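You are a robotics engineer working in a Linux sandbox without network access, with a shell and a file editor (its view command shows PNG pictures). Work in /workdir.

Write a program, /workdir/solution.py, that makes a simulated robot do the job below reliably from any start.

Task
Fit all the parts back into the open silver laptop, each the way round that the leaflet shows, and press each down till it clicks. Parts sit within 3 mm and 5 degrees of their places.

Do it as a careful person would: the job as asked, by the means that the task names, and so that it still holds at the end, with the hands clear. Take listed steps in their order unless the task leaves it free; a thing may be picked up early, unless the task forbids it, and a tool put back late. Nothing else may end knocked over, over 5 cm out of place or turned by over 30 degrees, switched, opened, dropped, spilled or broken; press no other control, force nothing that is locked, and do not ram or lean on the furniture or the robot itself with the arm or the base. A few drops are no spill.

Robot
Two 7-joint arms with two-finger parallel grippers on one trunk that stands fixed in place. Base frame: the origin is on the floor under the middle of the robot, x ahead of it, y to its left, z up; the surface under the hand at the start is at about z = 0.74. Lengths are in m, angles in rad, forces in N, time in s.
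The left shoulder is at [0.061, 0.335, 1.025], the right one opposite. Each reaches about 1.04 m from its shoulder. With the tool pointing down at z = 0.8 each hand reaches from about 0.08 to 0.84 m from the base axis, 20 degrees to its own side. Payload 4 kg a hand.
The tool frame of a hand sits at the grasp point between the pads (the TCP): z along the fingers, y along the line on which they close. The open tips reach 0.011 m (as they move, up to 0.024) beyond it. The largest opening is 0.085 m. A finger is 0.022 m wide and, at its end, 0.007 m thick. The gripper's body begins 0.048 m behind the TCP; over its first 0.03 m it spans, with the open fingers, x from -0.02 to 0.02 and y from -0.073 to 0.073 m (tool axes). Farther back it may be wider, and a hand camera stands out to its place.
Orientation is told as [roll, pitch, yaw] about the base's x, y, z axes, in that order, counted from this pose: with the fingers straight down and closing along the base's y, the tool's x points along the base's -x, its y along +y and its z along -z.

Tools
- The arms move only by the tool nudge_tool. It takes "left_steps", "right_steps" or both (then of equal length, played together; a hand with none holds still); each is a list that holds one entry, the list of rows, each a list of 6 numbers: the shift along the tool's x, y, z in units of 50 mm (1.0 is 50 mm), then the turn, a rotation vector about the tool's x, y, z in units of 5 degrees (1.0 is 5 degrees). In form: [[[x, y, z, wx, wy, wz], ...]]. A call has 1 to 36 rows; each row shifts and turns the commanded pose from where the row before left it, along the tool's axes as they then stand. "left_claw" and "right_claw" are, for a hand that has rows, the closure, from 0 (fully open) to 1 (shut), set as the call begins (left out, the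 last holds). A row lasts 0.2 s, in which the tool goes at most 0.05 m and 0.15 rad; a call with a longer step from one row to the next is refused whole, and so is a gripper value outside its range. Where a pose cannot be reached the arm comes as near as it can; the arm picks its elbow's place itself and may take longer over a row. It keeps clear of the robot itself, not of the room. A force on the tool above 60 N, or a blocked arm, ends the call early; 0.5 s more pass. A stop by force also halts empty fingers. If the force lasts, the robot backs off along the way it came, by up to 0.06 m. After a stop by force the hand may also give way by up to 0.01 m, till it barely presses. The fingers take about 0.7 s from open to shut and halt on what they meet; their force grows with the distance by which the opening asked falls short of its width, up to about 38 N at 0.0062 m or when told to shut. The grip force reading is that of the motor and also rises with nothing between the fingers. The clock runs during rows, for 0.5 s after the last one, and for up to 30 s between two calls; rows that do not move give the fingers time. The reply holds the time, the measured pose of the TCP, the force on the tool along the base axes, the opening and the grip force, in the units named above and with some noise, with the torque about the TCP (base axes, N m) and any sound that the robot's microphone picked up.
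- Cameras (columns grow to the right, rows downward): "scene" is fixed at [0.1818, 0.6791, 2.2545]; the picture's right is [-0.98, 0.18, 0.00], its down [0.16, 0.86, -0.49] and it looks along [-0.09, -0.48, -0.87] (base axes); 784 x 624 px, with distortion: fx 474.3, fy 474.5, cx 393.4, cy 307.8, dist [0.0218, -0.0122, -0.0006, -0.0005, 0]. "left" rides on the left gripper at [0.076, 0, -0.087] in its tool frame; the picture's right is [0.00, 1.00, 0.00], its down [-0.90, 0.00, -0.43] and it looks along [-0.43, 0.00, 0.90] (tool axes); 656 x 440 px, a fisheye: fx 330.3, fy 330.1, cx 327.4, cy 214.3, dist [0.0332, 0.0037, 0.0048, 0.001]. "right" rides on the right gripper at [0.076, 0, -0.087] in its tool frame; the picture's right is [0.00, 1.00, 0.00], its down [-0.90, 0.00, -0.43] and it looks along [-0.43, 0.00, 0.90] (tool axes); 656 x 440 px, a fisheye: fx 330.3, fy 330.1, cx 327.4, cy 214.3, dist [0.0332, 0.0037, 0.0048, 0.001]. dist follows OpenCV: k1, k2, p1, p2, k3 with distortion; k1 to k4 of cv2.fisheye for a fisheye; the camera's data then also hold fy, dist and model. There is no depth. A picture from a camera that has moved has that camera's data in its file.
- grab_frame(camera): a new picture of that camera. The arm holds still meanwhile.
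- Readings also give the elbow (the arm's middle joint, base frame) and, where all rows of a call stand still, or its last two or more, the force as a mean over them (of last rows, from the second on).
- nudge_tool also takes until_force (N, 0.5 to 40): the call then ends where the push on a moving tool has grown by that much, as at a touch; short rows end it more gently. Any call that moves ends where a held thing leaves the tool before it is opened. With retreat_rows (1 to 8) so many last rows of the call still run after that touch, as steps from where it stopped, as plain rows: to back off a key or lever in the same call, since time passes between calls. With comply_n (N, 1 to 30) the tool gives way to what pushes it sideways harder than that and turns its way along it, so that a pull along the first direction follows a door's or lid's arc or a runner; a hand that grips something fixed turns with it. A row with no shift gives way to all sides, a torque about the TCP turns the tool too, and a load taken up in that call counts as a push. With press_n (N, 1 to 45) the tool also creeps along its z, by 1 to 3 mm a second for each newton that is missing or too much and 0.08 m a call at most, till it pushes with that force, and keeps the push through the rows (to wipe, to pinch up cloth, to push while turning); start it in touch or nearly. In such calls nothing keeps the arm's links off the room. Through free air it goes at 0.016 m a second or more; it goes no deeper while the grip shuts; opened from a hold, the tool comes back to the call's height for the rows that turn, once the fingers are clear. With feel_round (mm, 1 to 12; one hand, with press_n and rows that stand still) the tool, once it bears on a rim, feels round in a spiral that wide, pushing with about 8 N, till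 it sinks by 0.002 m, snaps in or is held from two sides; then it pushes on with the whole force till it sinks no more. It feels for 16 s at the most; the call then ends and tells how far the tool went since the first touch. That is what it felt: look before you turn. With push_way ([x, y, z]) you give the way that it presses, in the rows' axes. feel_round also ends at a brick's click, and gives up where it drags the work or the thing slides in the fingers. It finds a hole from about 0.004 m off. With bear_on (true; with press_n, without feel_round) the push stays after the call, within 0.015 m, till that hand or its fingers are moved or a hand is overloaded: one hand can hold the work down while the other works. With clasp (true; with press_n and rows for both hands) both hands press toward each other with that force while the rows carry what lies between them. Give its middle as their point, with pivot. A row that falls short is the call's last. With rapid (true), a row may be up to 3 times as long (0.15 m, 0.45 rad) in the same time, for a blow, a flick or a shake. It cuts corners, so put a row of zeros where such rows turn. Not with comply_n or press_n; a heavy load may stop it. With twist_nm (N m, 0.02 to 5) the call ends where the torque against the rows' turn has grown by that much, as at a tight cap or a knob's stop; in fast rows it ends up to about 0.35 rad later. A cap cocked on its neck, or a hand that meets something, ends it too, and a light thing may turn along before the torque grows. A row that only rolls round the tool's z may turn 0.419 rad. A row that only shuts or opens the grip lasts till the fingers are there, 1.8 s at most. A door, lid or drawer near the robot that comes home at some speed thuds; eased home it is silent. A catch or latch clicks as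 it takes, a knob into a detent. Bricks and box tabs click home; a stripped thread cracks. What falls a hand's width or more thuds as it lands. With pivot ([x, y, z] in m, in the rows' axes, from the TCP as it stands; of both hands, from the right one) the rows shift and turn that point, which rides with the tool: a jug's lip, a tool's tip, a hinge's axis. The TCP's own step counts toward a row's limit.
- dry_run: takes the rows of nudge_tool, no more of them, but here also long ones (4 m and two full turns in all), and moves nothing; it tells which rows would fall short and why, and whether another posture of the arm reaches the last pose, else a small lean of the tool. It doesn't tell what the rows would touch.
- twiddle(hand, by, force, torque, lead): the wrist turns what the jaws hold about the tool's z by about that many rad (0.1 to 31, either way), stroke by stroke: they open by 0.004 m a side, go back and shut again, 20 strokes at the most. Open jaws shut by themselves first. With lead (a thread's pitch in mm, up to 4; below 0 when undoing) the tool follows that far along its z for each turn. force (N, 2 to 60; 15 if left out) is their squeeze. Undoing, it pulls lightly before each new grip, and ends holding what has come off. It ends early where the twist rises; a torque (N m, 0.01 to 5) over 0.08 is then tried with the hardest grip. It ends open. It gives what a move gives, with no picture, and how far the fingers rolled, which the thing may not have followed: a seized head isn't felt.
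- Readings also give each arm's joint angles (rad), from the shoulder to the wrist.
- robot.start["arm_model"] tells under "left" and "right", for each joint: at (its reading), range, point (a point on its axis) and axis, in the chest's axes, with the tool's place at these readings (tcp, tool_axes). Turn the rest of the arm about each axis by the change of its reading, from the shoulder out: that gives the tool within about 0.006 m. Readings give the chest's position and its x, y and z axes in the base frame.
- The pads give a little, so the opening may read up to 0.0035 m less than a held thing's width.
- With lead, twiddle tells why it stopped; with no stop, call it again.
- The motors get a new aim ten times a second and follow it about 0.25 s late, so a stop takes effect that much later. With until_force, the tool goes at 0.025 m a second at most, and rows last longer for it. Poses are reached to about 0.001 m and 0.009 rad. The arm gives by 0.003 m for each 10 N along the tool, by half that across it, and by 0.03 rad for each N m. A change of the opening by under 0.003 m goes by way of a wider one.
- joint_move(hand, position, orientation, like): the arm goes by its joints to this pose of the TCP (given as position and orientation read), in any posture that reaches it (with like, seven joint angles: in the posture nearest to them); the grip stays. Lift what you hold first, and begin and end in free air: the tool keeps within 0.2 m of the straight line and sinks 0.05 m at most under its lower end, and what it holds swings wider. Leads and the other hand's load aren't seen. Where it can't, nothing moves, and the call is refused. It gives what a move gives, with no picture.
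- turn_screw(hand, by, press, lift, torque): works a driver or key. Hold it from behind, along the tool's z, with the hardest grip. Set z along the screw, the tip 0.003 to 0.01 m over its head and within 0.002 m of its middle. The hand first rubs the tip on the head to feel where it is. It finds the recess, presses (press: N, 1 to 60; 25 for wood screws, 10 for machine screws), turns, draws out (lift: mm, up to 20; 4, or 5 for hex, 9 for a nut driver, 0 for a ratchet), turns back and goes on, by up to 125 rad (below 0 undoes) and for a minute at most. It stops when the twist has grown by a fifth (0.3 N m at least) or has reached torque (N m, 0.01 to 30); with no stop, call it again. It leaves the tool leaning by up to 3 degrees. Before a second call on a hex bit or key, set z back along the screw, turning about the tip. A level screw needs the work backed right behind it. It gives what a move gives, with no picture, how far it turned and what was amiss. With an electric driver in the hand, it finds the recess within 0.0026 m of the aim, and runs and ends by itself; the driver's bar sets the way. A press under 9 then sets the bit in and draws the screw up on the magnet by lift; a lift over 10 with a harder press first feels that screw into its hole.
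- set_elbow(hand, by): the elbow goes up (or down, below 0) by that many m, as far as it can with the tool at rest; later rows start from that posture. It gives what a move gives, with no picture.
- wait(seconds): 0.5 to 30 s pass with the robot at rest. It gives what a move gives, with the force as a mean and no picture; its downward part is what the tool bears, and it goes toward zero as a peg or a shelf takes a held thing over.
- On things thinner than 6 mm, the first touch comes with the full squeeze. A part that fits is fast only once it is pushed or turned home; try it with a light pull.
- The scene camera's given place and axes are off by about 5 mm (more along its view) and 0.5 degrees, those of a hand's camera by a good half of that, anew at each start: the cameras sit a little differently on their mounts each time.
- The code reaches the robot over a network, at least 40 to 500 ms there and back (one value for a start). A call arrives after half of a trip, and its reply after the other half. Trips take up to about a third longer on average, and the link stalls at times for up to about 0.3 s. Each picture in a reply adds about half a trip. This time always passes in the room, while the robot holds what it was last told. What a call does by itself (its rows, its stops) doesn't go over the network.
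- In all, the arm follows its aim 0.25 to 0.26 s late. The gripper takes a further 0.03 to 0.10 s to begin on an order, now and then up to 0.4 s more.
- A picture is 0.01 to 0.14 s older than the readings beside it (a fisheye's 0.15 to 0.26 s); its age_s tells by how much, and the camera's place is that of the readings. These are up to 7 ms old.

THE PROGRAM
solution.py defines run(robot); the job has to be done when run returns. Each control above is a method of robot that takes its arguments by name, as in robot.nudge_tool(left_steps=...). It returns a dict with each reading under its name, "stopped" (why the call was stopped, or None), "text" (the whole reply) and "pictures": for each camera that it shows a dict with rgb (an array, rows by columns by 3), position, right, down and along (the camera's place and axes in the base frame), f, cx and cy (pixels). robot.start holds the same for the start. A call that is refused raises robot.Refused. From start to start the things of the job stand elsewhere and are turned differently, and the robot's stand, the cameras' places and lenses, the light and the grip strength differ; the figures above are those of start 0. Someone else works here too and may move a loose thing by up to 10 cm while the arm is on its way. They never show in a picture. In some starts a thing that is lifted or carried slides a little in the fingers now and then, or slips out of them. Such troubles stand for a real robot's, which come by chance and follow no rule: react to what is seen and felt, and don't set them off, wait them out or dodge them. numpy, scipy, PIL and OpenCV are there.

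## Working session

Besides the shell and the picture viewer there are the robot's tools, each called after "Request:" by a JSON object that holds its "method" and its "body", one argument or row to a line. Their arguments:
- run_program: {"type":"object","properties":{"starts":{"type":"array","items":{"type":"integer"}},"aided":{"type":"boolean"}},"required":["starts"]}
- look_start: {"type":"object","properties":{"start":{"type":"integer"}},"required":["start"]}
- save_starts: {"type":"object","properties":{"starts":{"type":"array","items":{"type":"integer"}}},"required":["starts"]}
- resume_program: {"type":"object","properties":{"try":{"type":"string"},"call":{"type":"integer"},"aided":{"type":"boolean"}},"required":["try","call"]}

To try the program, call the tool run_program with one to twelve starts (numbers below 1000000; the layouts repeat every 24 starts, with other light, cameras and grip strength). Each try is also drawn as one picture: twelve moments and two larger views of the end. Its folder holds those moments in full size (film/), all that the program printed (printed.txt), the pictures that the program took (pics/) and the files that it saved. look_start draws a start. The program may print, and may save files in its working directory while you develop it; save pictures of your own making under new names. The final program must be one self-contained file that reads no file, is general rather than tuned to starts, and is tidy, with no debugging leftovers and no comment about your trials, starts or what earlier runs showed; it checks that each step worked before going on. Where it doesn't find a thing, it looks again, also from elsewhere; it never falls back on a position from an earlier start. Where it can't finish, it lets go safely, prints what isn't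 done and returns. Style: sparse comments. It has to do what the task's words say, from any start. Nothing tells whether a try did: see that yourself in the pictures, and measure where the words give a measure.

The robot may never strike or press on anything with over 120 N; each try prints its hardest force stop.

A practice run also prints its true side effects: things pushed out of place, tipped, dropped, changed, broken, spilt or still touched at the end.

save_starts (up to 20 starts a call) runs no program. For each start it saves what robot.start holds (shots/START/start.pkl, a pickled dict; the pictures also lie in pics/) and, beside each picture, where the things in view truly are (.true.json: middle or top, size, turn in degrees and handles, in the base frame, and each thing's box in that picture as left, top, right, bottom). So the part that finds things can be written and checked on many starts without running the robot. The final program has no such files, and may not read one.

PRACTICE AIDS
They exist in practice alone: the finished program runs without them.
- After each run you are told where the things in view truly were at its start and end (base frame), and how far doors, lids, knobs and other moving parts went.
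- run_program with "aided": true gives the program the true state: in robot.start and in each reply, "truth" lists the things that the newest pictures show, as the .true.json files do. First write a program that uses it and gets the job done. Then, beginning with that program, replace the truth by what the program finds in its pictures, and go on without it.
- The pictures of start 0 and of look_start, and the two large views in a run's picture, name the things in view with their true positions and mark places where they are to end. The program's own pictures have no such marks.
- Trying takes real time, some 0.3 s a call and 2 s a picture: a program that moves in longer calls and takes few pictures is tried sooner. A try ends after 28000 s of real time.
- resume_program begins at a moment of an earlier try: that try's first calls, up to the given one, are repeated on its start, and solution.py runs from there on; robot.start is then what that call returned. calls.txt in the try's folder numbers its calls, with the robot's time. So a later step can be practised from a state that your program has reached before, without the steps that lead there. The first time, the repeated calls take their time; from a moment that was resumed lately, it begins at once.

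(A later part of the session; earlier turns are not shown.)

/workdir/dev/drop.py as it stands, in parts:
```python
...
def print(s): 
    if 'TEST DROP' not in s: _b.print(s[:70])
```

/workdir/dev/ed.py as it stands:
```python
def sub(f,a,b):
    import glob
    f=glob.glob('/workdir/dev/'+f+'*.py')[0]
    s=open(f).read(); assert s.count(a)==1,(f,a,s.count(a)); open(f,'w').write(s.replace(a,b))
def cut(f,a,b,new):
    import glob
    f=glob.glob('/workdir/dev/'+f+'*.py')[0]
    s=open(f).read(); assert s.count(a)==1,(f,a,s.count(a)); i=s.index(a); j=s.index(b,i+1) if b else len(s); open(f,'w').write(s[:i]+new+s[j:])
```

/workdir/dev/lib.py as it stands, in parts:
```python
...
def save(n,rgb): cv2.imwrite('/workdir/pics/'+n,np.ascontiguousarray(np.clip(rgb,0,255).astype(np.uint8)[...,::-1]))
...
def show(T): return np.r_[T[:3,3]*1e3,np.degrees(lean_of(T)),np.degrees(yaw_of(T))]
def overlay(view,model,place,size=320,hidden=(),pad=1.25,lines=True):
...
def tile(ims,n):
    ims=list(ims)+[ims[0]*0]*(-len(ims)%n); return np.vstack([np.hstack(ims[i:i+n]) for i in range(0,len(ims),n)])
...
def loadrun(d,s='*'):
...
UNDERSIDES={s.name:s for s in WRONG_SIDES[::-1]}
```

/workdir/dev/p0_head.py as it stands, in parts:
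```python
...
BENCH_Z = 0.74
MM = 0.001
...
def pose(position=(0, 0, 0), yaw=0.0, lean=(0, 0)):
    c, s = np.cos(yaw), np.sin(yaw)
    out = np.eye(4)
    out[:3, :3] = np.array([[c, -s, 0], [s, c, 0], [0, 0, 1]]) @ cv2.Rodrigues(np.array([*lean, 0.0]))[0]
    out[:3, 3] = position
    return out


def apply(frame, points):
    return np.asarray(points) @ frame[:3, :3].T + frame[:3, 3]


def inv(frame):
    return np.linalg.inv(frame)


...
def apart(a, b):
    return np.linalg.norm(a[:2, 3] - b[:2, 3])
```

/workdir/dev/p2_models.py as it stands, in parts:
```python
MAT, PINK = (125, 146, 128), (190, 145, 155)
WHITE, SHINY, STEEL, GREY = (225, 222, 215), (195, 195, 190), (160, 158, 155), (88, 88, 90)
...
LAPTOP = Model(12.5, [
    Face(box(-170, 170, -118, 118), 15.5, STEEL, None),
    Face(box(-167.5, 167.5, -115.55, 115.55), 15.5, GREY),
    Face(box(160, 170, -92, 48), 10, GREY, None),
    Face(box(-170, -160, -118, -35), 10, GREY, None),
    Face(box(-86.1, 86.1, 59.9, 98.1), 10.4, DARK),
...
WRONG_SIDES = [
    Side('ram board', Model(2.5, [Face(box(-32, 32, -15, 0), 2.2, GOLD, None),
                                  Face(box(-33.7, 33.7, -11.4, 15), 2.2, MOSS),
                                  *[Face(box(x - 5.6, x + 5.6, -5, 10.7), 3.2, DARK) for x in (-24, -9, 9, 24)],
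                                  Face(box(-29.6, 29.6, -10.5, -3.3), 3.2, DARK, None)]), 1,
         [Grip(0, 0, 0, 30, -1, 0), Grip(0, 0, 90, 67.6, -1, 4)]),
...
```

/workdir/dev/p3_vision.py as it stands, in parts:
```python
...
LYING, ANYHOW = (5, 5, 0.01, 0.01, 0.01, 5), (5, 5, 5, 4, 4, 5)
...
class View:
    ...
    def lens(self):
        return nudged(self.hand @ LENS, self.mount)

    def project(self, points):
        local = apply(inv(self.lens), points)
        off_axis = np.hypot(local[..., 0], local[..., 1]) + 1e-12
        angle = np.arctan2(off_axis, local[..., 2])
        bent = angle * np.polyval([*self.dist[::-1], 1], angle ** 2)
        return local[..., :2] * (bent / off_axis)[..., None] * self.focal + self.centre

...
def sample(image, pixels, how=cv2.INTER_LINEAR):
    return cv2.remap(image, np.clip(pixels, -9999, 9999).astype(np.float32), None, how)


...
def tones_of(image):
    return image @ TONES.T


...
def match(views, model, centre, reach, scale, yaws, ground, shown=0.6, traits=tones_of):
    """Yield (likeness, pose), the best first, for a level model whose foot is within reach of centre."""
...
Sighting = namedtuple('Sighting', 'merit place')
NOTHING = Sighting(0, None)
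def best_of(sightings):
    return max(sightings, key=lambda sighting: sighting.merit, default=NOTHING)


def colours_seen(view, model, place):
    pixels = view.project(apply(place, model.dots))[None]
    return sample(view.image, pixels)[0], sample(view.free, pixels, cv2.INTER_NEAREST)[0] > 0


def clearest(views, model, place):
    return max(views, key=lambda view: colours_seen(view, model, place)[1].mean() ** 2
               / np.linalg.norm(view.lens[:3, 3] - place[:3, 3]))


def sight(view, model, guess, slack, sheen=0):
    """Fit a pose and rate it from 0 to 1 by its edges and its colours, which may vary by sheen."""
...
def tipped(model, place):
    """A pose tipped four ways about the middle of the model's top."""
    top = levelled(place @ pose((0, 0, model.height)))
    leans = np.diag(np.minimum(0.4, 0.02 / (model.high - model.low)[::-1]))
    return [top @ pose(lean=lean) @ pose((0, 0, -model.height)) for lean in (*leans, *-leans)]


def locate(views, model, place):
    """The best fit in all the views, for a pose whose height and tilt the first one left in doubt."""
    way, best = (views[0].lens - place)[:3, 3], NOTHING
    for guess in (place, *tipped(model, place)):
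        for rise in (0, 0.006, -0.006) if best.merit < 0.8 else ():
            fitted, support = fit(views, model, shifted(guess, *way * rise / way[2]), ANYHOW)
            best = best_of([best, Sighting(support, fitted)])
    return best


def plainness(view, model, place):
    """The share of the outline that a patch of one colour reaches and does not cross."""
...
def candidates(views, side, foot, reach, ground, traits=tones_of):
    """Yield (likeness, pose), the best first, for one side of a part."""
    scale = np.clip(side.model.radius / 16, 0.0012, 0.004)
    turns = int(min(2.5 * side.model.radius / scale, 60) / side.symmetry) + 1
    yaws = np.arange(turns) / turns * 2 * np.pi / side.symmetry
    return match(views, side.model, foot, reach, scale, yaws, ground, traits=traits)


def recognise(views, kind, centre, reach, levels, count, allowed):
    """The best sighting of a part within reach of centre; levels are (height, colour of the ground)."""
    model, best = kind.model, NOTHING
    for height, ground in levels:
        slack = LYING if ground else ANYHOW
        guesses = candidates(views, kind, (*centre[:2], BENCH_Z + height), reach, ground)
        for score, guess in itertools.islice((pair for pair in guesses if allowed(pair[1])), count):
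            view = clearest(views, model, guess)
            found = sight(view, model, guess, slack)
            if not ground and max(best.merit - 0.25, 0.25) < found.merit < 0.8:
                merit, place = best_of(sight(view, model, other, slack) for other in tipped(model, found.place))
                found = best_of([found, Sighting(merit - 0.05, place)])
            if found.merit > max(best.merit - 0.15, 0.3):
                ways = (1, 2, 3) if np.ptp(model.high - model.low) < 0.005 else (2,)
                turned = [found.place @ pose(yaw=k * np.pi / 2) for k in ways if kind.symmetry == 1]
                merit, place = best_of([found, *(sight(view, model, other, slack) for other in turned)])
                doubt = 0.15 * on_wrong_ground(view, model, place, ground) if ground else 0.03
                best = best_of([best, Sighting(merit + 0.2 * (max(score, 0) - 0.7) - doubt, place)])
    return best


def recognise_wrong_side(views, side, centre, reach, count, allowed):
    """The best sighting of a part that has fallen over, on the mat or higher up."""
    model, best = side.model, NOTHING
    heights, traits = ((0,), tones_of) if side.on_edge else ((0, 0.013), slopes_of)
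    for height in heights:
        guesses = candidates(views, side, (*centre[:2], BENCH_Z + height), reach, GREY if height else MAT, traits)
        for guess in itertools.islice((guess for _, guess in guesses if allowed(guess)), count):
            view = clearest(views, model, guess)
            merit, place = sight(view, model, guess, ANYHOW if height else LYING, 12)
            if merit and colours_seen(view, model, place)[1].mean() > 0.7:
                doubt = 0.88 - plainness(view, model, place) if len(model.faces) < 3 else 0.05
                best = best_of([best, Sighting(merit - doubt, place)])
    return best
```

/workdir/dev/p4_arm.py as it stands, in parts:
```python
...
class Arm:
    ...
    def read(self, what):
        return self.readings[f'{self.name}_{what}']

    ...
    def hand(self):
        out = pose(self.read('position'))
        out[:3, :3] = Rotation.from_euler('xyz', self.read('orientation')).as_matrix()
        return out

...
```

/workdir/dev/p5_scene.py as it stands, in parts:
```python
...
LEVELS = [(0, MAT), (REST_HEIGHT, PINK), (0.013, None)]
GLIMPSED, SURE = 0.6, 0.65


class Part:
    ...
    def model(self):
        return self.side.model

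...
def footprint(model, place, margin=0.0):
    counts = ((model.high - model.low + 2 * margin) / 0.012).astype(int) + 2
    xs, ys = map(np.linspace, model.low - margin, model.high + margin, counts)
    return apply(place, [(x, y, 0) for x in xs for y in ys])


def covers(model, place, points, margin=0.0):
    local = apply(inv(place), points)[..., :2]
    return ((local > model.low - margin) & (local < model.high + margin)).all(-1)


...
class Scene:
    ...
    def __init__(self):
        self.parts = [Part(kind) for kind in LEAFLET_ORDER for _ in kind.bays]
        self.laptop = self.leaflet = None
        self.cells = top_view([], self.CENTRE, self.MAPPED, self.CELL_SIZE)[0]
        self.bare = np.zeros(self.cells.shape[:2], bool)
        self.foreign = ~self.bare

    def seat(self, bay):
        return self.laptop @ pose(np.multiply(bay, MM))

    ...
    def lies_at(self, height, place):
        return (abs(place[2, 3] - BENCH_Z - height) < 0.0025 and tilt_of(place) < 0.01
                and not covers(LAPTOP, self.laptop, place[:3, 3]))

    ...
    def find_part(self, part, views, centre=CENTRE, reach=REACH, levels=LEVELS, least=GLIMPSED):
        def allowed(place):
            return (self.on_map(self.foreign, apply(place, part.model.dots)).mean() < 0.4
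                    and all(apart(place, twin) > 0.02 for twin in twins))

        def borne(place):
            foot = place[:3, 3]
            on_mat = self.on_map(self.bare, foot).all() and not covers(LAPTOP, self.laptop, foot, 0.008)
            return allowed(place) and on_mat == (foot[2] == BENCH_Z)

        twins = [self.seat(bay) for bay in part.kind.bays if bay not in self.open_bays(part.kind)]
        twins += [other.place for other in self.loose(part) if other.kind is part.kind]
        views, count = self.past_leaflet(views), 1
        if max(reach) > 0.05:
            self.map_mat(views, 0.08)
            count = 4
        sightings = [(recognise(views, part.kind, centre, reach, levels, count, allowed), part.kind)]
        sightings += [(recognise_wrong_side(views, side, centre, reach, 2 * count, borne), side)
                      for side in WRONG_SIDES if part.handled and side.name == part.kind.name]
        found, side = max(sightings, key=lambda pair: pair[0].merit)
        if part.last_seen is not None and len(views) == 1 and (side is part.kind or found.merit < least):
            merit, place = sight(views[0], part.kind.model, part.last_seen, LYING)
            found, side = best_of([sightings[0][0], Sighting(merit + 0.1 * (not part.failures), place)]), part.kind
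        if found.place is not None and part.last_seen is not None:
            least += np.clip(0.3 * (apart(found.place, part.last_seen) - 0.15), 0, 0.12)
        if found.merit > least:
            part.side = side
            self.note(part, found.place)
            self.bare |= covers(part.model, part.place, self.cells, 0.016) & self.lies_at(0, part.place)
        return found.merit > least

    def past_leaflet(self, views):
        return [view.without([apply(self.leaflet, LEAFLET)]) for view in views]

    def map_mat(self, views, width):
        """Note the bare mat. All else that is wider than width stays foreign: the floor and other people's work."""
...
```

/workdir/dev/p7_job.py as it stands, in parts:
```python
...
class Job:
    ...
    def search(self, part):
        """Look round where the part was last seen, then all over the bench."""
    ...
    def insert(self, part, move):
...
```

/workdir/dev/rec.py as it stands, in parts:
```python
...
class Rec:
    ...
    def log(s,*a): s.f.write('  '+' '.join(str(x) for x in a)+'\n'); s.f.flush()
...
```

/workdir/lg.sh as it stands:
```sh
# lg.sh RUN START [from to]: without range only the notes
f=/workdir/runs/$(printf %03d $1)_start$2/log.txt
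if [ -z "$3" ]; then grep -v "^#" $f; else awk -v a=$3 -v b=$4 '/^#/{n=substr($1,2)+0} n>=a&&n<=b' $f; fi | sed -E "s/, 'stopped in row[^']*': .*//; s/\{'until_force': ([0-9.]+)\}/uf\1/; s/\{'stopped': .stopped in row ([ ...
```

```bash
cd /workdir && for p in "1200 ram" "1205 speaker" "2409 wifi"; do set -- $p; echo "--- $p"; W=130 sh lg.sh 32 $1 | awk "/SETUP DONE $2/{p=1} p" | awk '/advance it was not/{c++} c<1' | grep -v "wrong_side 0.[0-4]" | tail -22; done
```

```text
--- 1200 ram
  == ram board insert right cost 19.9 w=30 frame (3 0 23.7 0 16 0) to (735.7 -10.6 756.8 -90.2)
  see ram board r=0.02 0.91 (833.1 -238.8 740 -154.7) T(833 -239 740 -155 t0)
  recognise_wrong_side 0.60 (833.1 -239 740 25.3)
  !! grasp the fingers met something on the way down
  == ram board drag right cost 6.4 w=0 frame (0.7 -8.8 28.6 0 44 -85.6) to (867.9 -299.6 740 -154.7)
  see ram board r=0.02 0.00 False T(833 -239 740 -155 t0)
  see ram board r=0.13 0.00 False T(833 -239 740 -155 t0)
  see ram board r=0.28 0.95 (833 -238.7 740 -154.8) T(833 -239 740 -155 t0)
  recognise_wrong_side 0.62 (833 -239 740 25.3)
  == ram board drag right cost 6.4 w=0 frame (0.7 -8.8 28.6 0 44 -85.4) to (867.7 -299.5 740 -154.8)
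  see ram board r=0.02 0.00 False T(833 -239 740 -155 t0)
  see ram board r=0.13 0.25 (809.6 -277.2 751.4 -0.6 -0.6 91.7) T(833 -239 740 -155 t0)
  see ram board r=0.28 0.95 (833.1 -238.7 740 -154.9) T(833 -239 740 -155 t0)
  recognise_wrong_side 0.63 (833.1 -239 740 25.3)
  == ram board drag right cost 6.4 w=0 frame (0.7 -8.8 28.6 0 44 -85.3) to (867.8 -299.5 740 -154.9)
  see ram board r=0.02 0.00 False T(833 -239 740 -155 t0)
  see ram board r=0.13 0.00 False T(833 -239 740 -155 t0)
  see ram board r=0.28 0.96 (833.1 -238.7 740 -154.8) T(833 -239 740 -155 t0)
  recognise_wrong_side 0.62 (833.1 -238.9 740 25.2)
  == ram board drag right cost 5.7 w=0 frame (0.7 -8.8 28.6 0 44 -85.4) to (867.9 -299.4 740 -154.8)
  see ram board r=0.02 0.00 False T(833 -239 740 -155 t0)
  see ram board r=0.13 0.27 (810.9 -303.8 754 88.7) T(833 -239 740 -155 t0)
--- 1205 speaker
  recognise_wrong_side 0.68 (812.9 280.7 740 171.3)
  == speaker shift left cost 2.8 w=10 frame (-1.5 0 32.7 0 8 180) to (710 370 740 -8.7)
  see speaker r=0.02 0.33 (813.3 299.4 751.4 0.7 -0.3 34) T(433 312 740 69 t0)
  recognise_wrong_side 0.54 (802.8 284.1 740 169.8)
  see speaker r=0.13 0.33 (813.3 299.4 751.4 0.7 -0.3 34) T(433 312 740 69 t0)
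  recognise_wrong_side 0.56 (873.3 271.9 740 169.8)
  see speaker r=0.28 0.30 (724.4 211.2 753.4 22.3 -0.4 38.5) T(702 -84 750 126 t90)
  recognise_wrong_side 0.51 (693.9 -1.3 753.3 -0.2 0 94.1)
  recognise_wrong_side 0.69 (785 304.9 740 79.8)
  == speaker shift left cost 1.2 w=44 frame (0 0.6 29.7 0 4 90) to (680 310 740 -10.2)
  see speaker r=0.02 0.20 (804.3 302.4 749.6 -1.3 1.1 81.8) T(433 312 740 69 t0)
  see speaker r=0.13 0.34 (731.1 208 752.4 0.5 -1.2 50.7) T(702 -84 750 126 t90)
  recognise_wrong_side 0.63 (825.2 281.7 740 169.9)
  see speaker r=0.28 0.26 (808.7 307 751.3 -0.2 21.3 168.5) T(433 312 740 69 t0)
  recognise_wrong_side 0.67 (783.4 305.8 740 79.8)
  == speaker shift left cost 2.4 w=44 frame (0 0.6 29.7 0 4 90) to (680 310 740 -10.2)
  see speaker r=0.02 0.00 False T(702 -84 750 126 t90) T(433 312 740 69 t0)
  see speaker r=0.13 0.31 (725.5 213.3 752.2 23.6 -2 38.7) T(702 -84 750 126 t90)
  recognise_wrong_side 0.70 (877.1 306.4 740 170)
  == speaker drag left cost 11.9 w=0 frame (-3.1 -6.4 47.4 0 40 -115.9) to (912.2 355.1 740 -10)
  see speaker r=0.02 0.05 (854.5 288.5 740 -0.5) T(702 -84 750 126 t90)
  see speaker r=0.13 0.00 False T(702 -84 750 126 t90) T(433 312 740 69 t0)
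--- 2409 wifi
  == wifi module shift left cost 0.5 w=30 frame (0 0 23.6 0) to (620 190 740 59)
  see wifi module r=0.02 0.00 False T(511 -225 739 92 t162)
  recognise_wrong_side 0.58 (510.9 -224.4 740 90.7)
  see wifi module r=0.13 0.47 (601.2 -306.1 740 116.7) T(511 -225 739 92 t162)
  recognise_wrong_side 0.58 (510.9 -224.4 740 90.7)
  see wifi module r=0.28 0.53 (466.6 -33.2 752.7 0.5 -0.5 9.9) T(511 -225 739 92 t162)
  recognise_wrong_side 0.92 (511.5 -224.2 740 93.2)
  == wifi module shift right cost 1.4 w=30 frame (0 0 23.6 180) to (620 -410 740 63.2)
  see wifi module r=0.02 0.26 (530.2 -238.2 755.4 2.2 -2.2 166.6) T(511 -225 739 92 t162)
  recognise_wrong_side 0.50 (513.5 -225.3 740 0.1)
  see wifi module r=0.13 0.47 (583.6 -259.2 740 114.6) T(511 -225 739 92 t162)
  recognise_wrong_side 0.50 (513.5 -225.3 740 0.1)
  see wifi module r=0.28 0.55 (602.9 -306.4 740 -62.8) T(511 -225 739 92 t162)
  recognise_wrong_side 0.69 (511.1 -222.6 740 -88)
  == wifi module shift right cost 2.1 w=30 frame (0 0 23.6 0) to (680 -200 740 -88)
  see wifi module r=0.02 0.00 False T(511 -225 739 92 t162)
  see wifi module r=0.13 0.50 (577.9 -250.5 755.6 0.2 23.3 -155.4) T(511 -225 739 92 t162)
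  see wifi module r=0.28 0.56 (597.3 -296.7 749.3 0.2 -23.8 -64.3) T(511 -225 739 92 t162)
  recognise_wrong_side 0.69 (511.1 -222.7 740 -87.5)
  == wifi module shift left cost 2.7 w=27 frame (0 0 23.8 -90) to (440 130 740 -57.5)
  see wifi module r=0.02 0.00 False T(511 -225 739 92 t162)
  recognise_wrong_side 0.79 (509.8 -225 740 90.3)
```

```bash
cd /workdir && W=130 sh lg.sh 32 1205 | awk "/SETUP DONE speaker/{p=1} p" | head -12; W=130 sh lg.sh 32 2409 | awk "/SETUP DONE wifi/{p=1} p" | head -8;  W=130 sh lg.sh 32 2409 | awk "/SETUP DONE wifi/{p=1} /install the wifi/{p=0} p" | grep -n -B4 -A9 "  grasp" | head -40; a=$(awk '/held thing left/{p=1} p' runs/032_start1205/log.txt | grep grab | head -1 | sed 's/#//; s/ .*//'); b=$(awk '/SETUP DONE wifi/{p=1} /install the wifi/{p=0} p' runs/032_start2409/log.txt | grep grab | sed 's/#//; s/ .*//' | sed -n '3p;4p;$p' | xargs); echo $a $b; python3 - $a $b <<'EOF'
import cv2,sys,numpy as np
n=sys.argv[1:]
ims=[cv2.imread(f'runs/032_start1205/v{int(n[0]):03d}.jpg')]+[cv2.imread(f'runs/032_start2409/v{int(k):03d}.jpg') for k in n[1:]]
cv2.imwrite('pics/a.png',np.vstack([np.hstack(ims[:2]),np.hstack(ims[2:])]))
EOF
```

```text
  SETUP DONE speaker
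  see speaker r=0.28 0.90 (512.8 -148.8 740 91) T(513 -149 740 -89 t0)
  recognise_wrong_side 0.45 (530.3 -223 751.9 99.1)
  recognise_wrong_side 0.25 (231.9 -143 740 92.1)
  == speaker insert right cost 0.3 w=22 frame (0 0 26.6 180) to (726.9 -84.1 750.6 -85.8)
  see speaker r=0.02 0.85 (512.9 -149 740 90.9) T(513 -149 740 -89 t0)
  recognise_wrong_side 0.13 (513 -150.2 740 91.3)
  recognise_wrong_side 0.00 False
  triangulate 0.91 (512.9 -148.7 740 90.8)
  grasp w=0.022 (-0.2 0 26.2 180)
  !! advance stopped in row 22 (right hand): the held thing left the tool
  see speaker r=0.28 0.32 (527.8 -86.2 740 61.6) T(702 -84 750 126 t90)
  SETUP DONE wifi module
  see wifi module r=0.28 0.59 (645.9 -59.2 754.2 1.7 -26.4 -78.5) T(511 -225 739 92 t162)
  recognise_wrong_side 0.62 (510 -224 740 86.6)
  == wifi module shift right cost 0.1 w=27 frame (0 0 23.8 90) to (680 -200 740 86.6)
  see wifi module r=0.02 0.00 False T(511 -225 739 92 t162)
  recognise_wrong_side 0.89 (509.7 -224.5 740 89)
  !! grasp the fingers met something on the way down
  == wifi module shift left cost 0.5 w=30 frame (0 0 23.6 0) to (620 190 740 59)
295 105 107 523
```

View /workdir/pics/a.png

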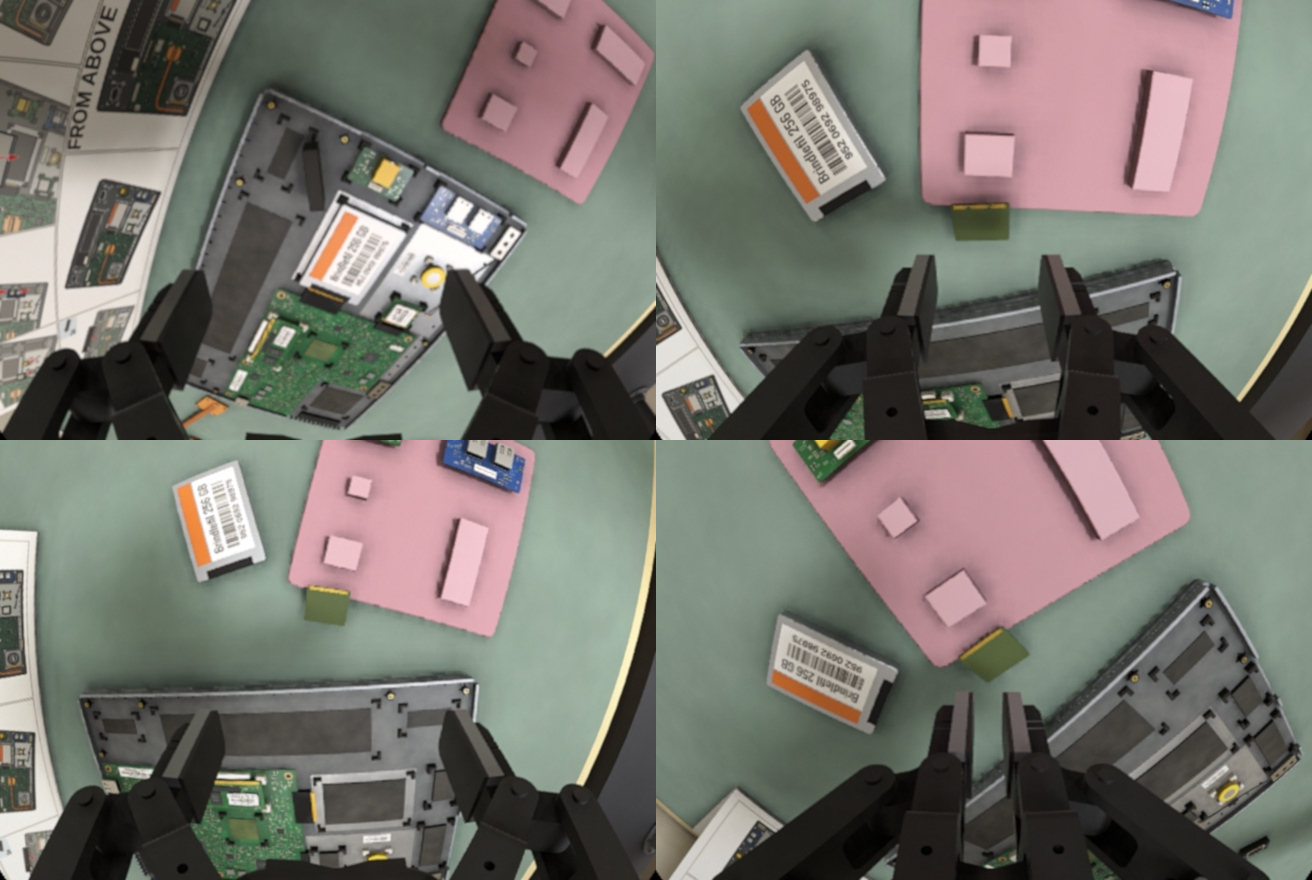

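```bash
cd /workdir && python3 - <<'EOF'
import glob,re
for f in sorted(glob.glob('runs/*/log.txt')):
    L=open(f).read().split('\n'); name=None; out=[]
    for i,l in enumerate(L):
        m=re.search(r'== (.*?) (insert|shift|overturn|rake|drag)',l)
        if m: name=m.group(1); act=m.group(2)
        nat=l.startswith('#') and 'left the tool' in l and not any('INJECT' in x for x in L[max(0,i-4):i])
        if nat:
            s=[x for x in L[i:i+40] if 'recognise '+str(name) in x]
            t=re.findall(r'T\(\S+ \S+ (\d+) \S+ (t\d+)\)',s[0]) if s else ''
            out.append(f'{name}/{act[0]} {t or (s and s[0].split("r=")[1][:40])}')
    if out: print(f[5:-8],' | '.join(out))
EOF
```

```text
008_start2 speaker/i 0.16 0.94 [538.6, 52.9, 740.0, -0.0, 0.0
011_start19 wifi module/i 0.16 0.59 (407.2 43.1 740 87.9) [([0.507 | port board/i 0.16 0.51 (436.7 -281.7 740 85.3) [([0.4 | speaker/i 0.16 0.89 (517.6 105.8 740 -0.6) [([0.66
014_start17 fan/i [('751', 't6')] | clock cell/i [('749', 't25')] | port board/i [('754', 't0')]
015_start51 ram board/i 0.28 0.84 (666.9 69.3 758.4 0.3 -1.3 -92 | disk/i 0.28 0.97 (659.6 -83.1 759.5 0.9 -10.6 - | battery/i 0.28 0.91 (612 344.4 740 2.5) 
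015_start52 fan/i 0.28 0.99 (491 88.8 740 -86.7)  | charging board/i 0.28 0.94 (672.9 -154.8 740 -117.5)  | disk/i 0.28 1.00 (758 -307.3 740 -64.3) 
015_start56 fan/i 0.28 0.96 (555.7 41.4 754.1 3.2 1.2 -102 | port board/i 0.28 0.53 (517 -369.7 750.2 0.9 9.7 -101
016_start50 speaker/i 0.28 0.96 (624.6 48.4 740 149.3) 
016_start62 fan/i 0.28 0.94 (666.7 -93.5 756.2 -2.5 -2.7 1 | port board/i 0.28 0.98 (418.9 -447.2 740 -58.3) 
016_start66 battery/i 0.28 0.89 (743.7 390.9 742.7 1.5 -1.6 -8
017_start1203 ram board/i 0.02 0.00 False 
017_start1205 port board/i 0.28 0.89 (567.4 -215.5 749.8 -5.4 -1.7 
017_start1206 disk/i 0.28 0.97 (645.9 -72.1 753.1 0.5 -0.7 -8
017_start1212 charging board/i 0.28 0.89 (652.6 33.6 753.5 0.4 -0.2 9.7
017_start1219 heat pipe/i 0.28 0.82 (584.4 183.7 740 166.5) 
018_start2401 ram board/i [('750', 't7')]
018_start2418 wifi module/i [('751', 't0')]
021_start23 ram board/i [('756', 't7')] | ram board/i [('756', 't10')] | wifi module/o [('740', 't0')]
021_start5 ram board/i [('740', 't0')]
021_start9 ram board/o [('753', 't171')] | ram board/s [('740', 't180')] | ram board/i [('740', 't0')] | ram board/i [('740', 't0')] | ram board/i [('740', 't0')]
022_start0 ram board/i [('740', 't0')] | ram board/i [('740', 't0')] | ram board/i [('740', 't0')]
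022_start5 ram board/i [('740', 't0')] | ram board/i [('740', 't0')] | ram board/i [('740', 't0')]
022_start9 ram board/i [('740', 't0')] | ram board/i [('740', 't0')]
026_start2409 charging board/i [('751', 't0')]
027_start1205 charging board/i [('740', 't10')]
028_start1205 ram board/o [('740', 't0')]
028_start1212 ram board/o [('752', 't5')] | ram board/i [('750', 't3')]
028_start2409 ram board/o [('740', 't180')] | ram board/s [('740', 't180')]
032_start1205 speaker/i [('750', 't90')]
032_start2409 wifi module/i [('739', 't162')]
```

```bash
cd /workdir && cat dev/t19.py; echo ------; cat dev/t18.py; echo -----; ls dev; cat dev/lv.py 2>/dev/null; nproc
```

```text
exec(open('/workdir/dev/lib.py').read())
side=WRONG_SIDES[-1]; m=side.model; ims=[]
V=loadrun(28,1205)
A,B,C=pose((.3801,.0532,.74),np.radians(6.5)),pose((.3801,.0415,.74),np.radians(36)),pose((.375,.290,.74),np.radians(39))
for n,T in [(153,A),(159,A),(163,A),(167,A),(179,B),(181,B),(239,C),(242,C)]:
    v=V[n]; f=sight(v,m,T,LYING,12)
    c=list(itertools.islice(candidates([v],side,T[:3,3],(.28,.28),MAT,tones_of),40)); k=np.argmin([apart(x[1],T) for x in c])
    g=sight(v,m,c[k][1],LYING,12)
    print(n,'%.2f sup %.2f pl %.2f'%(f.merit,fit([v],m,T,LYING)[1],plainness(v,m,f.place)),show(inv(T)@f.place).round(1),'| rank',k,'%.2f'%c[k][0],show(inv(T)@c[k][1]).round(),'%.2f pl %.2f'%(g.merit,plainness(v,m,g.place)))
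    ims.append(overlay(v,m,f.place,260,pad=2))
save('a.png',tile(ims,4))
------
# tilted parts: close looks and triangulation against the truth
exec(open('/workdir/dev/lib.py').read())
import re,sys,time
from multiprocessing import Pool
cv2.setNumThreads(1)
K={k.name:k for k in LEAFLET_ORDER}
def err(m,P,t):
    c=apply(P,(0,0,m.top/2)); return '%.1f/%.0f'%(np.hypot(c[0]*1e3-float(t[0]),c[1]*1e3-float(t[1])),np.degrees(tilt_of(P)))
def job(d):
    run,s=int(os.path.basename(d)[:3]),int(d.split('start')[1]); out=[]; V=None; G=[]; cnt=Counter(); cur=None
    for l in open(d+'/log.txt'):
        if m:=re.match(r'#(\d+) grab',l): n=int(m[1]); G.append(n)
        if m:=re.search(r'recognise (.*?) r=(0.02|0.28) (\S+)',l):
            cur=None
            for t in re.findall(r'T\((\S+) (\S+) (\S+) (\S+) t(\d+)',l):
                if 6<int(t[4])<60 and cnt[t]<10:
                    cnt[t]+=1
                    V=V or loadrun(run,s); c=np.array([float(x) for x in t[:3]])*MM; k=K[m[1]]
                    px=V[n].project(c)
                    if not(20<px[0]<636 and 20<px[1]<380): continue
                    t0=time.time(); f=recognise([V[n]],k,c,(float(m[2]),)*2,LEVELS,1 if m[2]=='0.02' else 4,lambda p:True)
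                    out.append([f'{run}:{s}:{n}',m[1],m[2],'t'+t[4],'old',m[3],'new %.2f'%f.merit,f.merit and err(k.model,f.place,t),'%.1fs'%(time.time()-t0)]); cur=(k,f,t,n)
        if l.startswith('  triangulate') and cur and cur[1].merit:
            k,f,t,n0=cur; ns=[g for g in G if g>=n0 and g in V]; t0=time.time()
            sup,P=locate([V[g] for g in ns],k.model,f.place) if 'locate' in globals() else fit([V[g] for g in ns],k.model,f.place,ANYHOW)[::-1]
            out[-1]+=['| tri',len(ns),'%.2f'%sup,err(k.model,P,t),'%.1fs'%(time.time()-t0)]
    return out
with Pool(2) as p: R=sum(p.map(job,[d for r in (14,18,21,24) for d in sorted(glob.glob('/workdir/runs/%03d_*'%int(r)))],1),[])
for r in R: print(*r)
-----
avg.py
ba.py
bak1
bak2
bak3
base0.py
cal20.pkl
cal7.pkl
cam.py
dbg1.py
dbg2.py
dragtest.py
drop.py
e1.py
e2.py
e3.py
e4.py
e5.py
ed.py
edge.py
flip.py
gap.py
geo.py
hand.py
lap_sweep.npz
lapcams.pkl
lib.py
lost.py
mounts.pkl
ov.py
over1.py
over2.py
p0_head.py
p1_shapes.py
p2_models.py
p3_vision.py
p4_arm.py
p5_scene.py
p6_plan.py
p7_job.py
plan2.py
plansim.py
pv.py
ramstat.py
ramx.py
rec.py
refine.py
res.py
res_.py
st.py
t1.py
t10.py
t11.py
t12.py
t13.py
t14.py
t15.py
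t16.py
t17.py
t18.py
t19.py
t2.py
t20.py
t3.py
t4.py
t5.py
t6.py
t7.py
t8.py
t9.py
wall.py
x1.py
x2.py
2
```

```bash
cd /workdir && cat dev/lib.py; echo ------; cat dev/t15.py; echo -----; cat dev/res.py
```

```text
import glob,os,pickle,json
exec(''.join(open(f).read() for f in sorted(glob.glob('/workdir/dev/p[0-9]_*.py'))))
np.set_printoptions(precision=2,suppress=True,linewidth=160)
def save(n,rgb): cv2.imwrite('/workdir/pics/'+n,np.ascontiguousarray(np.clip(rgb,0,255).astype(np.uint8)[...,::-1]))
def campose(pic):
    T=np.eye(4); T[:3,:3]=Rotation.from_matrix(np.array([pic['right'],pic['down'],pic['along']]).T).as_matrix(); T[:3,3]=pic['position']; return T@inv(LENS)
def oldview(s,mount):
    p,R=s['pose']; A=np.eye(4); A[:3,:3]=R; A[:3,3]=p; H=(A@TOOL+campose(s['pic']))/2
    H[:3,:3]=Rotation.from_matrix(H[:3,:3]).as_matrix()
    return View(s['pic'],H,s['opening'],mount)
def show(T): return np.r_[T[:3,3]*1e3,np.degrees(lean_of(T)),np.degrees(yaw_of(T))]
def overlay(view,model,place,size=320,hidden=(),pad=1.25,lines=True):
    r=max(model.high-model.low)/2*pad; xs=np.linspace(-r,r,size)
    G=np.stack([*np.meshgrid(xs,-xs),np.full((size,size),model.height)],-1)
    im=np.ascontiguousarray((255*(np.clip(sample(view.image,view.project(apply(place,G)),cv2.INTER_CUBIC),0,255)/255)**0.8).astype(np.uint8))
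    if not lines: return im
    C=apply(inv(place),view.lens[:3,3])
    P,px,n,w=find_edges(view,model,place,2.5)
    e=np.abs(((view.project(apply(place,P))-px)*n).sum(1))
    Q=C+(P-C)*((model.height-C[2])/(P[:,2]-C[2]))[:,None]
    for q,ee,ww in zip(Q,e,w):
        cv2.circle(im,(int(round((q[0]+r)/2/r*(size-1)*16)),int(round((r-q[1])/2/r*(size-1)*16))),16,(0,255,255) if ww>0 and ee<1.2 else (255,0,0),-1,cv2.LINE_AA,4)
    return im
def tile(ims,n):
    ims=list(ims)+[ims[0]*0]*(-len(ims)%n); return np.vstack([np.hstack(ims[i:i+n]) for i in range(0,len(ims),n)])
def truth(s):
    th={}
    for c in ['scene','left','right']:
        for t in json.load(open(f'/workdir/shots/{s%24}/pics/000_{c}.true.json'))['things']:
            th[(t['name'],tuple(t['centre']))]=t
    return list(th.values())
def loadrun(d,s='*'):
    d=glob.glob(f'/workdir/runs/{d:03d}_start{s}')[0]
    L=[]
    with open(d+'/views.pkl','rb') as f:
        while True:
            try: L.append(pickle.load(f))
            except EOFError: break
    last={e['arm']:e for e in L}; V={}
    for e in L:
        pic=dict(**e.get('pic',dict(f=330.3,fy=330.1,cx=327.4,cy=214.3,dist=[0.0332,0.0037,0.0048,0.001])),rgb=cv2.imread(f'{d}/v{e["n"]:03d}.jpg')[...,::-1])
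        v=View(pic,e['hand'],e['opening'],last[e['arm']]['mount']); v.image*=last[e['arm']]['balance']; v.n=e['n']; v.arm=e['arm']; v.truth=e['truth']; V[e['n']]=v
    return V
NAMES=['blower fan','copper heat pipe','laptop ram board','yellow clock cell','wifi module','charging board','blue port board','slim disk','laptop speaker','flat battery']
def startviews(s):
    st=pickle.load(open(f'/workdir/shots/{s}/start.pkl','rb')); V=[]
    for c in('left','right'):
        p=st['pictures'][c]; v=View(p,campose(p),st[c+'_opening'],np.zeros(6))
        _,im,ok=top_view([v],(0.55,0,BENCH_Z),(0.3,0.48),0.005); px=im[ok>0]
        g=px[:,1]/(px[:,0]+px[:,2]+1); 
        v.raw=np.median(px[g>np.median(g)],0)
        v.image*=(np.array(MAT)/v.raw).astype(np.float32); V.append(v)
    return V
def tpose(t): return pose((*t['centre'][:2],t['foot_top_z'][0]),np.radians(t['yaw']))
UNDERSIDES={s.name:s for s in WRONG_SIDES[::-1]}
------
# close and search views of every run: which side wins?   t15.py u|a runs...
exec(open('/workdir/dev/lib.py').read())
import re,sys,time
from multiprocessing import Pool
cv2.setNumThreads(1)
N=dict(zip([k.name for k in LEAFLET_ORDER],NAMES)); M={}
def spy(n):
    f=globals()[n]
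    def g(*a): M[n]=f(*a); return M[n]
    globals()[n]=g
spy('recognise'); spy('recognise_wrong_side')
def job(d):
    run,s=int(os.path.basename(d)[:3]),int(d.split('start')[1]); out=[]; cnt=Counter()
    if not glob.glob(d+'/state*.pkl'): return []
    V=loadrun(run,s)
    st=pickle.load(open(sorted(glob.glob(d+'/state*.pkl'))[0],'rb')); sc=Scene(); sc.laptop=st['laptop']; sc.leaflet=st['leaflet']
    sc.map_mat(sc.past_leaflet([v for k,v in V.items() if v.hand[2,3]>.9 and (k<30 or k>9000)]),.19)
    for l in open(d+'/log.txt'):
        if m:=re.match(r'#(\d+) grab',l): n=int(m[1])
        if m:=re.search(r'fit_laptop \S+ \((.*?)\)',l): x=[float(q) for q in m[1].split()]; sc.laptop=pose(np.array(x[:3])*MM,np.radians(x[-1]))
        if (m:=re.search(r'recognise (.*?) r=(0.02|0.28) (\S+) (?:\((.*?)\)|False)',l)) and m[1] in UNDERSIDES:
            Ts=re.findall(r'T\((\S+) (\S+) (\S+) \S+ t(\d+)',l); U=[t for t in Ts if int(t[3])>140]
            under=bool(U)
            if (float(m[3])<.62 or sys.argv[1]=='u') and not under or cnt[m[1],under]>7: continue
            c=np.array([float(q) for q in (U[0][:3] if under else m[4].split()[:3])])*MM
            px=V[n].project(c)
            if not(20<px[0]<636 and 20<px[1]<380) or np.linalg.norm(V[n].lens[:3,3]-c)>.4: continue
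            cnt[m[1],under]+=1
            p=[p for p in sc.parts if p.kind.name==m[1]][0]; p.handled=True; p.place=p.last_seen=None; p.side=p.kind
            if c[2]==.74: sc.bare|=np.linalg.norm(sc.cells-c,axis=-1)<.03
            sc.find_part(p,[V[n]],c,(float(m[2]),)*2); a,b=M['recognise'].merit,M['recognise_wrong_side'].merit; p.place=None
            if under and b and apart(M['recognise_wrong_side'].place,pose(c))>.008: b=-b
            out.append((m[1],under,round(float(b-a if under else a-b),2),round(float(b),2),f'{run}:{s}:{n}'))
    return out
with Pool(2) as p: R=sum(p.map(job,[d for r in sys.argv[2:] for d in sorted(glob.glob('/workdir/runs/%03d_*'%int(r)))],1),[])
for k in UNDERSIDES:
    for u in(False,True):
        if L:=sorted(r[2:] for r in R if r[:2]==(k,u)): print(k,'under' if u else 'up',len(L),'good',sum(x[0]>0 and (x[1]>.65 or not u) for x in L),*L[:4], '' if u else ('max',max(L,key=lambda x:x[1])))
-----
_ST=%r
def _prep(self):
    st=_pk.load(open(_ST,'rb')) if isinstance(_ST,str) else _pk.loads(_ST); sc=self.scene
    sc.laptop,sc.leaflet,sc.bare=st['laptop'],st['leaflet'],st['bare']; sc.cells=top_view([],sc.CENTRE,sc.REACH,sc.CELL_SIZE)[0]
    for p,q in zip(sc.parts,st['parts']): p.place,p.last_seen,p.bay=q
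    for a,(m,b,aim) in zip(self.arms,st['arms']): a.mount[:]=m; a.balance=b; a.aim=aim
Job.prepare=_prep
_init=Job.__init__
def _ji(self,robot):
    v=Arm.view; Arm.view=lambda s,p:None; robot.start['pictures']=dict(left=0,right=0); robot.start.setdefault('arm_model',_AM); _init(self,robot); Arm.view=v
Job.__init__=_ji
_AM=%r
_inst=Job.install
Job.install=lambda self,part:None if part.bay else _inst(self,part)
```

```bash
cd /workdir && cat > dev/t21.py <<'EOF'
# wrong-side situations with truth, replayed: t21.py runs...
exec(open('/workdir/dev/lib.py').read())
import re,sys,time
from multiprocessing import Pool
cv2.setNumThreads(1)
M=[]
def spy(n):
    f=globals()[n]
    def g(*a): M.append(f(*a)); return M[-1]
    globals()[n]=g
spy('recognise'); spy('recognise_wrong_side')
UP=os.environ.get('UP')
def job(d):
    run,s=int(os.path.basename(d)[:3]),int(d.split('start')[1]); out=[]; cnt=Counter(); V=None
    S=sorted((pickle.load(open(f,'rb')) for f in glob.glob(d+'/state*.pkl')),key=lambda s:s['n'])
    if not S: return []
    for l in open(d+'/log.txt'):
        if m:=re.match(r'#(\d+) grab',l): n=int(m[1])
        if m:=re.search(r'(?:fit_laptop \S+|calibrate .*\]) \((.*?)\)',l): x=[float(q) for q in m[1].split()]; lap=pose(np.array(x[:3])*MM,np.radians(x[-1]))
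        if l.startswith('  prepare'): n0,lap0=n,lap
        if (m:=re.search(r'recognise (.*?) r=(0.02|0.28) ',l)) and m[1] in UNDERSIDES:
            U=[t for t in re.findall(r'T\((\S+) (\S+) (\S+) \S+ t(\d+)',l) if (int(t[3])>70)!=bool(UP)]
            if not U or cnt[U[0],m[2]]>(1 if UP else 5): continue
            if UP and (U[0][2:] in(('740','0'),('754','0')) and m[2]=='0.02' or len(U)>1): continue
            t=U[0]; c=np.array([float(q) for q in t[:3]])*MM
            if V is None:
                V=loadrun(run,s); base=Scene(); base.laptop=lap0; base.leaflet=S[0]['leaflet']
                base.map_mat(base.past_leaflet([v for k,v in V.items() if v.hand[2,3]>.9 and (k<=n0 or k>9000)]),.19)
                base.untouched=([v for k,v in V.items() if k<=n0 and v.hand[2,3]<.9],lap0)
            v=V[n]; px=v.project(c)
            if not(20<px[0]<636 and 20<px[1]<380) or np.linalg.norm(v.lens[:3,3]-c)>(.45 if m[2]=='0.28' else .25) or not v.free[int(px[1]),int(px[0])]: continue
            cnt[t,m[2]]+=1
            sc=copy.copy(base); sc.parts=Scene().parts; sc.foreign=base.foreign.copy(); sc.laptop=lap
            st=([x for x in S if x['n']<n] or S[:1])[-1]; sc.bare=base.bare.copy()
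            if S[0]['bare'].shape==sc.bare.shape and S[0]['n']<n: sc.bare|=S[0]['bare']
            for p,q in zip(sc.parts,st['parts']): p.place,p.last_seen,p.bay=q
            P=[p for p in sc.parts if p.kind.name==m[1]]; p=([p for p in P if not p.bay] or P)[0]
            p.handled=True; p.place=p.bay=None; p.last_seen=pose(c); p.failures[0,0]=1; M.clear(); t0=time.time()
            ok=sc.find_part(p,[v],c,(float(m[2]),)*2,least=SURE if m[2]=='0.02' else GLIMPSED)
            b=best_of(M); e=b.merit and np.linalg.norm(v.project(apply(b.place,(0,0,p.model.top/2)))-v.project(c+(0,0,p.model.top/2)))*np.linalg.norm(v.lens[:3,3]-c)/330
            right=e<.007 and (p.side is p.kind)==bool(UP) and (p.model.top>.02)==(70<int(t[3])<110)
            out.append(((run,s,m[1],*t),f'{n}{"c" if m[2]=="0.02" else ""}:{"" if ok and right else "FALSE" if ok else "none"}{b.merit:.2f}'.replace('0.','.'),time.time()-t0))
    return out
with Pool(2) as p: R=sum(p.map(job,[d for r in sys.argv[1:] for d in sorted(glob.glob('/workdir/runs/%03d_*'%int(r)))],1),[])
for k in dict.fromkeys(r[0] for r in R):
    L=[r[1] for r in R if r[0]==k]
    if any('none' in x or 'FALSE' in x for x in L): print(*k,'|',*L)
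print(len(R),'none',sum('none' in r[1] for r in R),'false',sum('FALSE' in r[1] for r in R),'max time %.1f'%max(r[2] for r in R))
EOF
time python3 dev/t21.py 19 20 21 22 27 28 29 32
```

```text
21 9 charging board 569 -478 740 180 | 446:1.10 448c:none.63
28 1205 ram board 370 -147 739 115 | 54:FALSE.88 56c:FALSE.82
28 1205 speaker 380 53 740 90 | 159c:none.26 161:FALSE.68 163c:.66 167c:.94
28 1205 speaker 380 41 740 90 | 179c:.84 188c:none.23
28 1212 port board 528 -329 740 90 | 137:none.41 140:none.36 166:none.47 169:none.43 195:none.37 198:none.47
28 2409 port board 640 -463 740 90 | 157:none.28 161:none.05
29 2407 speaker 378 160 740 180 | 292:1.04 295c:none.56 314c:.77
32 1205 speaker 702 -84 750 90 | 295:none.48 298:none.43
32 2409 wifi module 511 -225 739 162 | 98:FALSE.70 100c:.89 105c:none.52 107:.92 110c:none.48 112:.78 114c:none.36 116:.84 119c:.83 132c:none.39 134:.84 138:.81
108 none 18 false 4 max time 5.7
real	1m54.492s
user	2m51.263s
sys	0m12.545s
```

```bash
cd /workdir && cat > /tmp/e4.py <<'EOF'
import sys,glob; sys.path.insert(0,'/workdir/dev')
from ed import *
sub('p3','''def locate(views, model, place):''','''def sight_propped(view, model, guess, rival, sheen=0):
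    """A sighting of a part that may lie tilted on other things, pursued as long as it may beat its rival."""
    found = sight(view, model, guess, ANYHOW, sheen)
    if max(rival.merit - 0.25, 0.25) < found.merit < 0.8:
        merit, place = best_of(sight(view, model, other, ANYHOW, sheen) for other in tipped(model, found.place))
        found = best_of([found, Sighting(merit - 0.05, place)])
    return found


def locate(views, model, place):''')
cut('p3','''            found = sight(view, model, guess, slack)
''','''            if found.merit > max(best.merit - 0.15, 0.3):''','''            found = sight(view, model, guess, LYING) if ground else sight_propped(view, model, guess, best)
''')
cut('p3','''    heights, traits = ((0,), tones_of)''','''            if merit and colours_seen''','''    traits = tones_of if side.on_edge else slopes_of
    for height, ground in ((0, MAT), (0.012, GREY)):
        guesses = candidates(views, side, (*centre[:2], BENCH_Z + height), reach, ground, traits)
        for guess in itertools.islice((guess for _, guess in guesses if allowed(side, guess)), count):
            view = clearest(views, model, guess)
            merit, place = sight_propped(view, model, guess, best, 12) if height else sight(view, model, guess, LYING, 12)
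''')
cut('p5','''        def borne(place):''','''        twins = [self.seat(bay)''','''        def plausible(side, place):
            if not allowed(place):
                return False
            if covers(LAPTOP, self.laptop, place[:3, 3]):
                return place[2, 3] > BENCH_Z and self.is_new(clearest(views, side.model, place), side.model, place)
            if place[2, 3] > BENCH_Z:
                return not side.on_edge and room(footprint(side.model, place)) < 0.01
            return room(place[:3, 3]) > 0.004

''')
sub('p5','''            count = 4
''','''            count = 4
        room = self.room(part)
''')
sub('p5','2 * count, borne), side)','2 * count, plausible), side)')
sub('p5','''            self.bare |= covers(part.model, part.place, self.cells, 0.016) & self.lies_at(0, part.place)
        return found.merit > least
''','''            if self.lies_at(0, part.place) and not part.handled:
                self.bare |= covers(part.model, part.place, self.cells, 0.016)
        return found.merit > least

    def is_new(self, view, model, place):
        """Whether the view shows something at this place in the laptop that was not there while it was empty."""
        lens, (views, laptop) = view.lens[:3, 3], self.untouched
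        rays = apply(place, model.dots[::7]) - lens
        floor = lens + rays * (place[2, 3] - lens[2]) / rays[:, 2:]
        now = sample(view.image, view.project(floor[None]))
        before = [sample(old.image, old.project(apply(laptop @ inv(self.laptop), floor[None]))) for old in views]
        return np.linalg.norm(tones_of(now - before), axis=-1).mean(-1).min() > NEW
''')
sub('p5','GLIMPSED, SURE = 0.6, 0.65\n','GLIMPSED, SURE = 0.6, 0.65\nNEW = 16\n')
sub('p5','''        self.laptop = self.leaflet = None
''','''        self.laptop = self.leaflet = self.untouched = None
''')
EOF
python3 /tmp/e4.py; time python3 dev/t21.py 19 20 21 22 27 28 29 32
```

```text
21 9 charging board 569 -478 740 180 | 446:1.10 448c:none.63
28 1205 ram board 370 -147 739 115 | 54:FALSE.88 56c:FALSE.82
28 1205 speaker 380 53 740 90 | 159c:none.26 161:FALSE.68 163c:.66 167c:.94
28 1205 speaker 380 41 740 90 | 179c:.84 188c:none.23
28 1212 port board 528 -329 740 90 | 137:none.44 140:none.36 166:none.35 169:none.57 195:none.41 198:none.55
28 2409 port board 640 -463 740 90 | 157:none.34 161:none.05
29 2407 speaker 378 160 740 180 | 292:1.04 295c:none.56 314c:.77
32 1205 speaker 702 -84 750 90 | 295:FALSE.72 298:none.39
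32 2409 wifi module 511 -225 739 162 | 98:.73 100c:1.04 105c:.90 107:.92 110c:none.48 112:1.03 114c:.73 116:1.03 119c:.95 132c:.86 134:1.03 138:.96
108 none 14 false 4 max time 5.6
real	2m0.346s
user	3m11.275s
sys	0m8.083s
```

```bash
cd /workdir && cat > dev/t22.py <<'EOF'
exec(open('/workdir/dev/lib.py').read())
side=WRONG_SIDES[-1]; m=side.model; ims=[]
V=loadrun(32,1205); T=pose((.702,-.084,.750),np.radians(126))
sc=Scene(); sc.laptop=pose((.6305,.0405,.74),np.radians(-85.8))
lines=open('/workdir/runs/032_start1205/log.txt').read()
import re
x=[float(q) for q in re.findall(r'calibrate .*\] \((.*?)\)',lines)[-1].split()]; print(x)
sc.untouched=([v for k,v in V.items() if k<=26 and .85<v.hand[2,3]<.9],pose(np.array(x[:3])*MM,np.radians(x[-1]))); print([v.n for v in sc.untouched[0]])
k=0
for n,v in V.items():
    if n<295 or n>9000 or colours_seen(v,m,T)[1].mean()<.9 or np.linalg.norm((v.lens-T)[:3,3])>.36: continue
    f=sight(v,m,T,ANYHOW,12)
    c=list(itertools.islice(((s,g) for s,g in candidates([v],side,T[:3,3]+(0,0,.002),(.28,.28),GREY,tones_of) if covers(LAPTOP,sc.laptop,g[:3,3]) and sc.is_new(v,m,g)),12)); k=np.argmin([apart(x[1],T) for x in c])
    g=sight_propped(v,m,c[k][1],NOTHING,12)
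    print(n,'%.2f pl %.2f'%(f.merit,plainness(v,m,f.place)),show(inv(T)@f.place).round(),'| rank',k,'%.2f'%c[k][0],show(inv(T)@c[k][1]).round(),'%.2f pl %.2f'%(g.merit,plainness(v,m,g.place)),show(inv(T)@g.place).round())
    ims+=[overlay(v,m,f.place,220,pad=2),overlay(v,m,g.place,220,pad=2)]
    if len(ims)>=12: break
save('a.png',tile(ims,6))
EOF
python3 dev/t22.py
```

```text
[629.9, 40.0, 740.0, -86.0]
[12, 14, 16, 19, 21, 23]
295 0.73 pl 0.89 [-0.  0. -0.  2. -0.  0.] | rank 4 0.62 [-12.   0.   2.   0.   0.  -6.] 0.57 pl 0.75 [-14.   0.   4.   1.  23.  -3.]
298 0.94 pl 0.89 [ 1. -0. -4.  0.  1. -1.] | rank 10 0.40 [ 8.  1.  2.  0.  0. -6.] 0.61 pl 0.75 [10.  0.  2. -0.  0. -2.]
```

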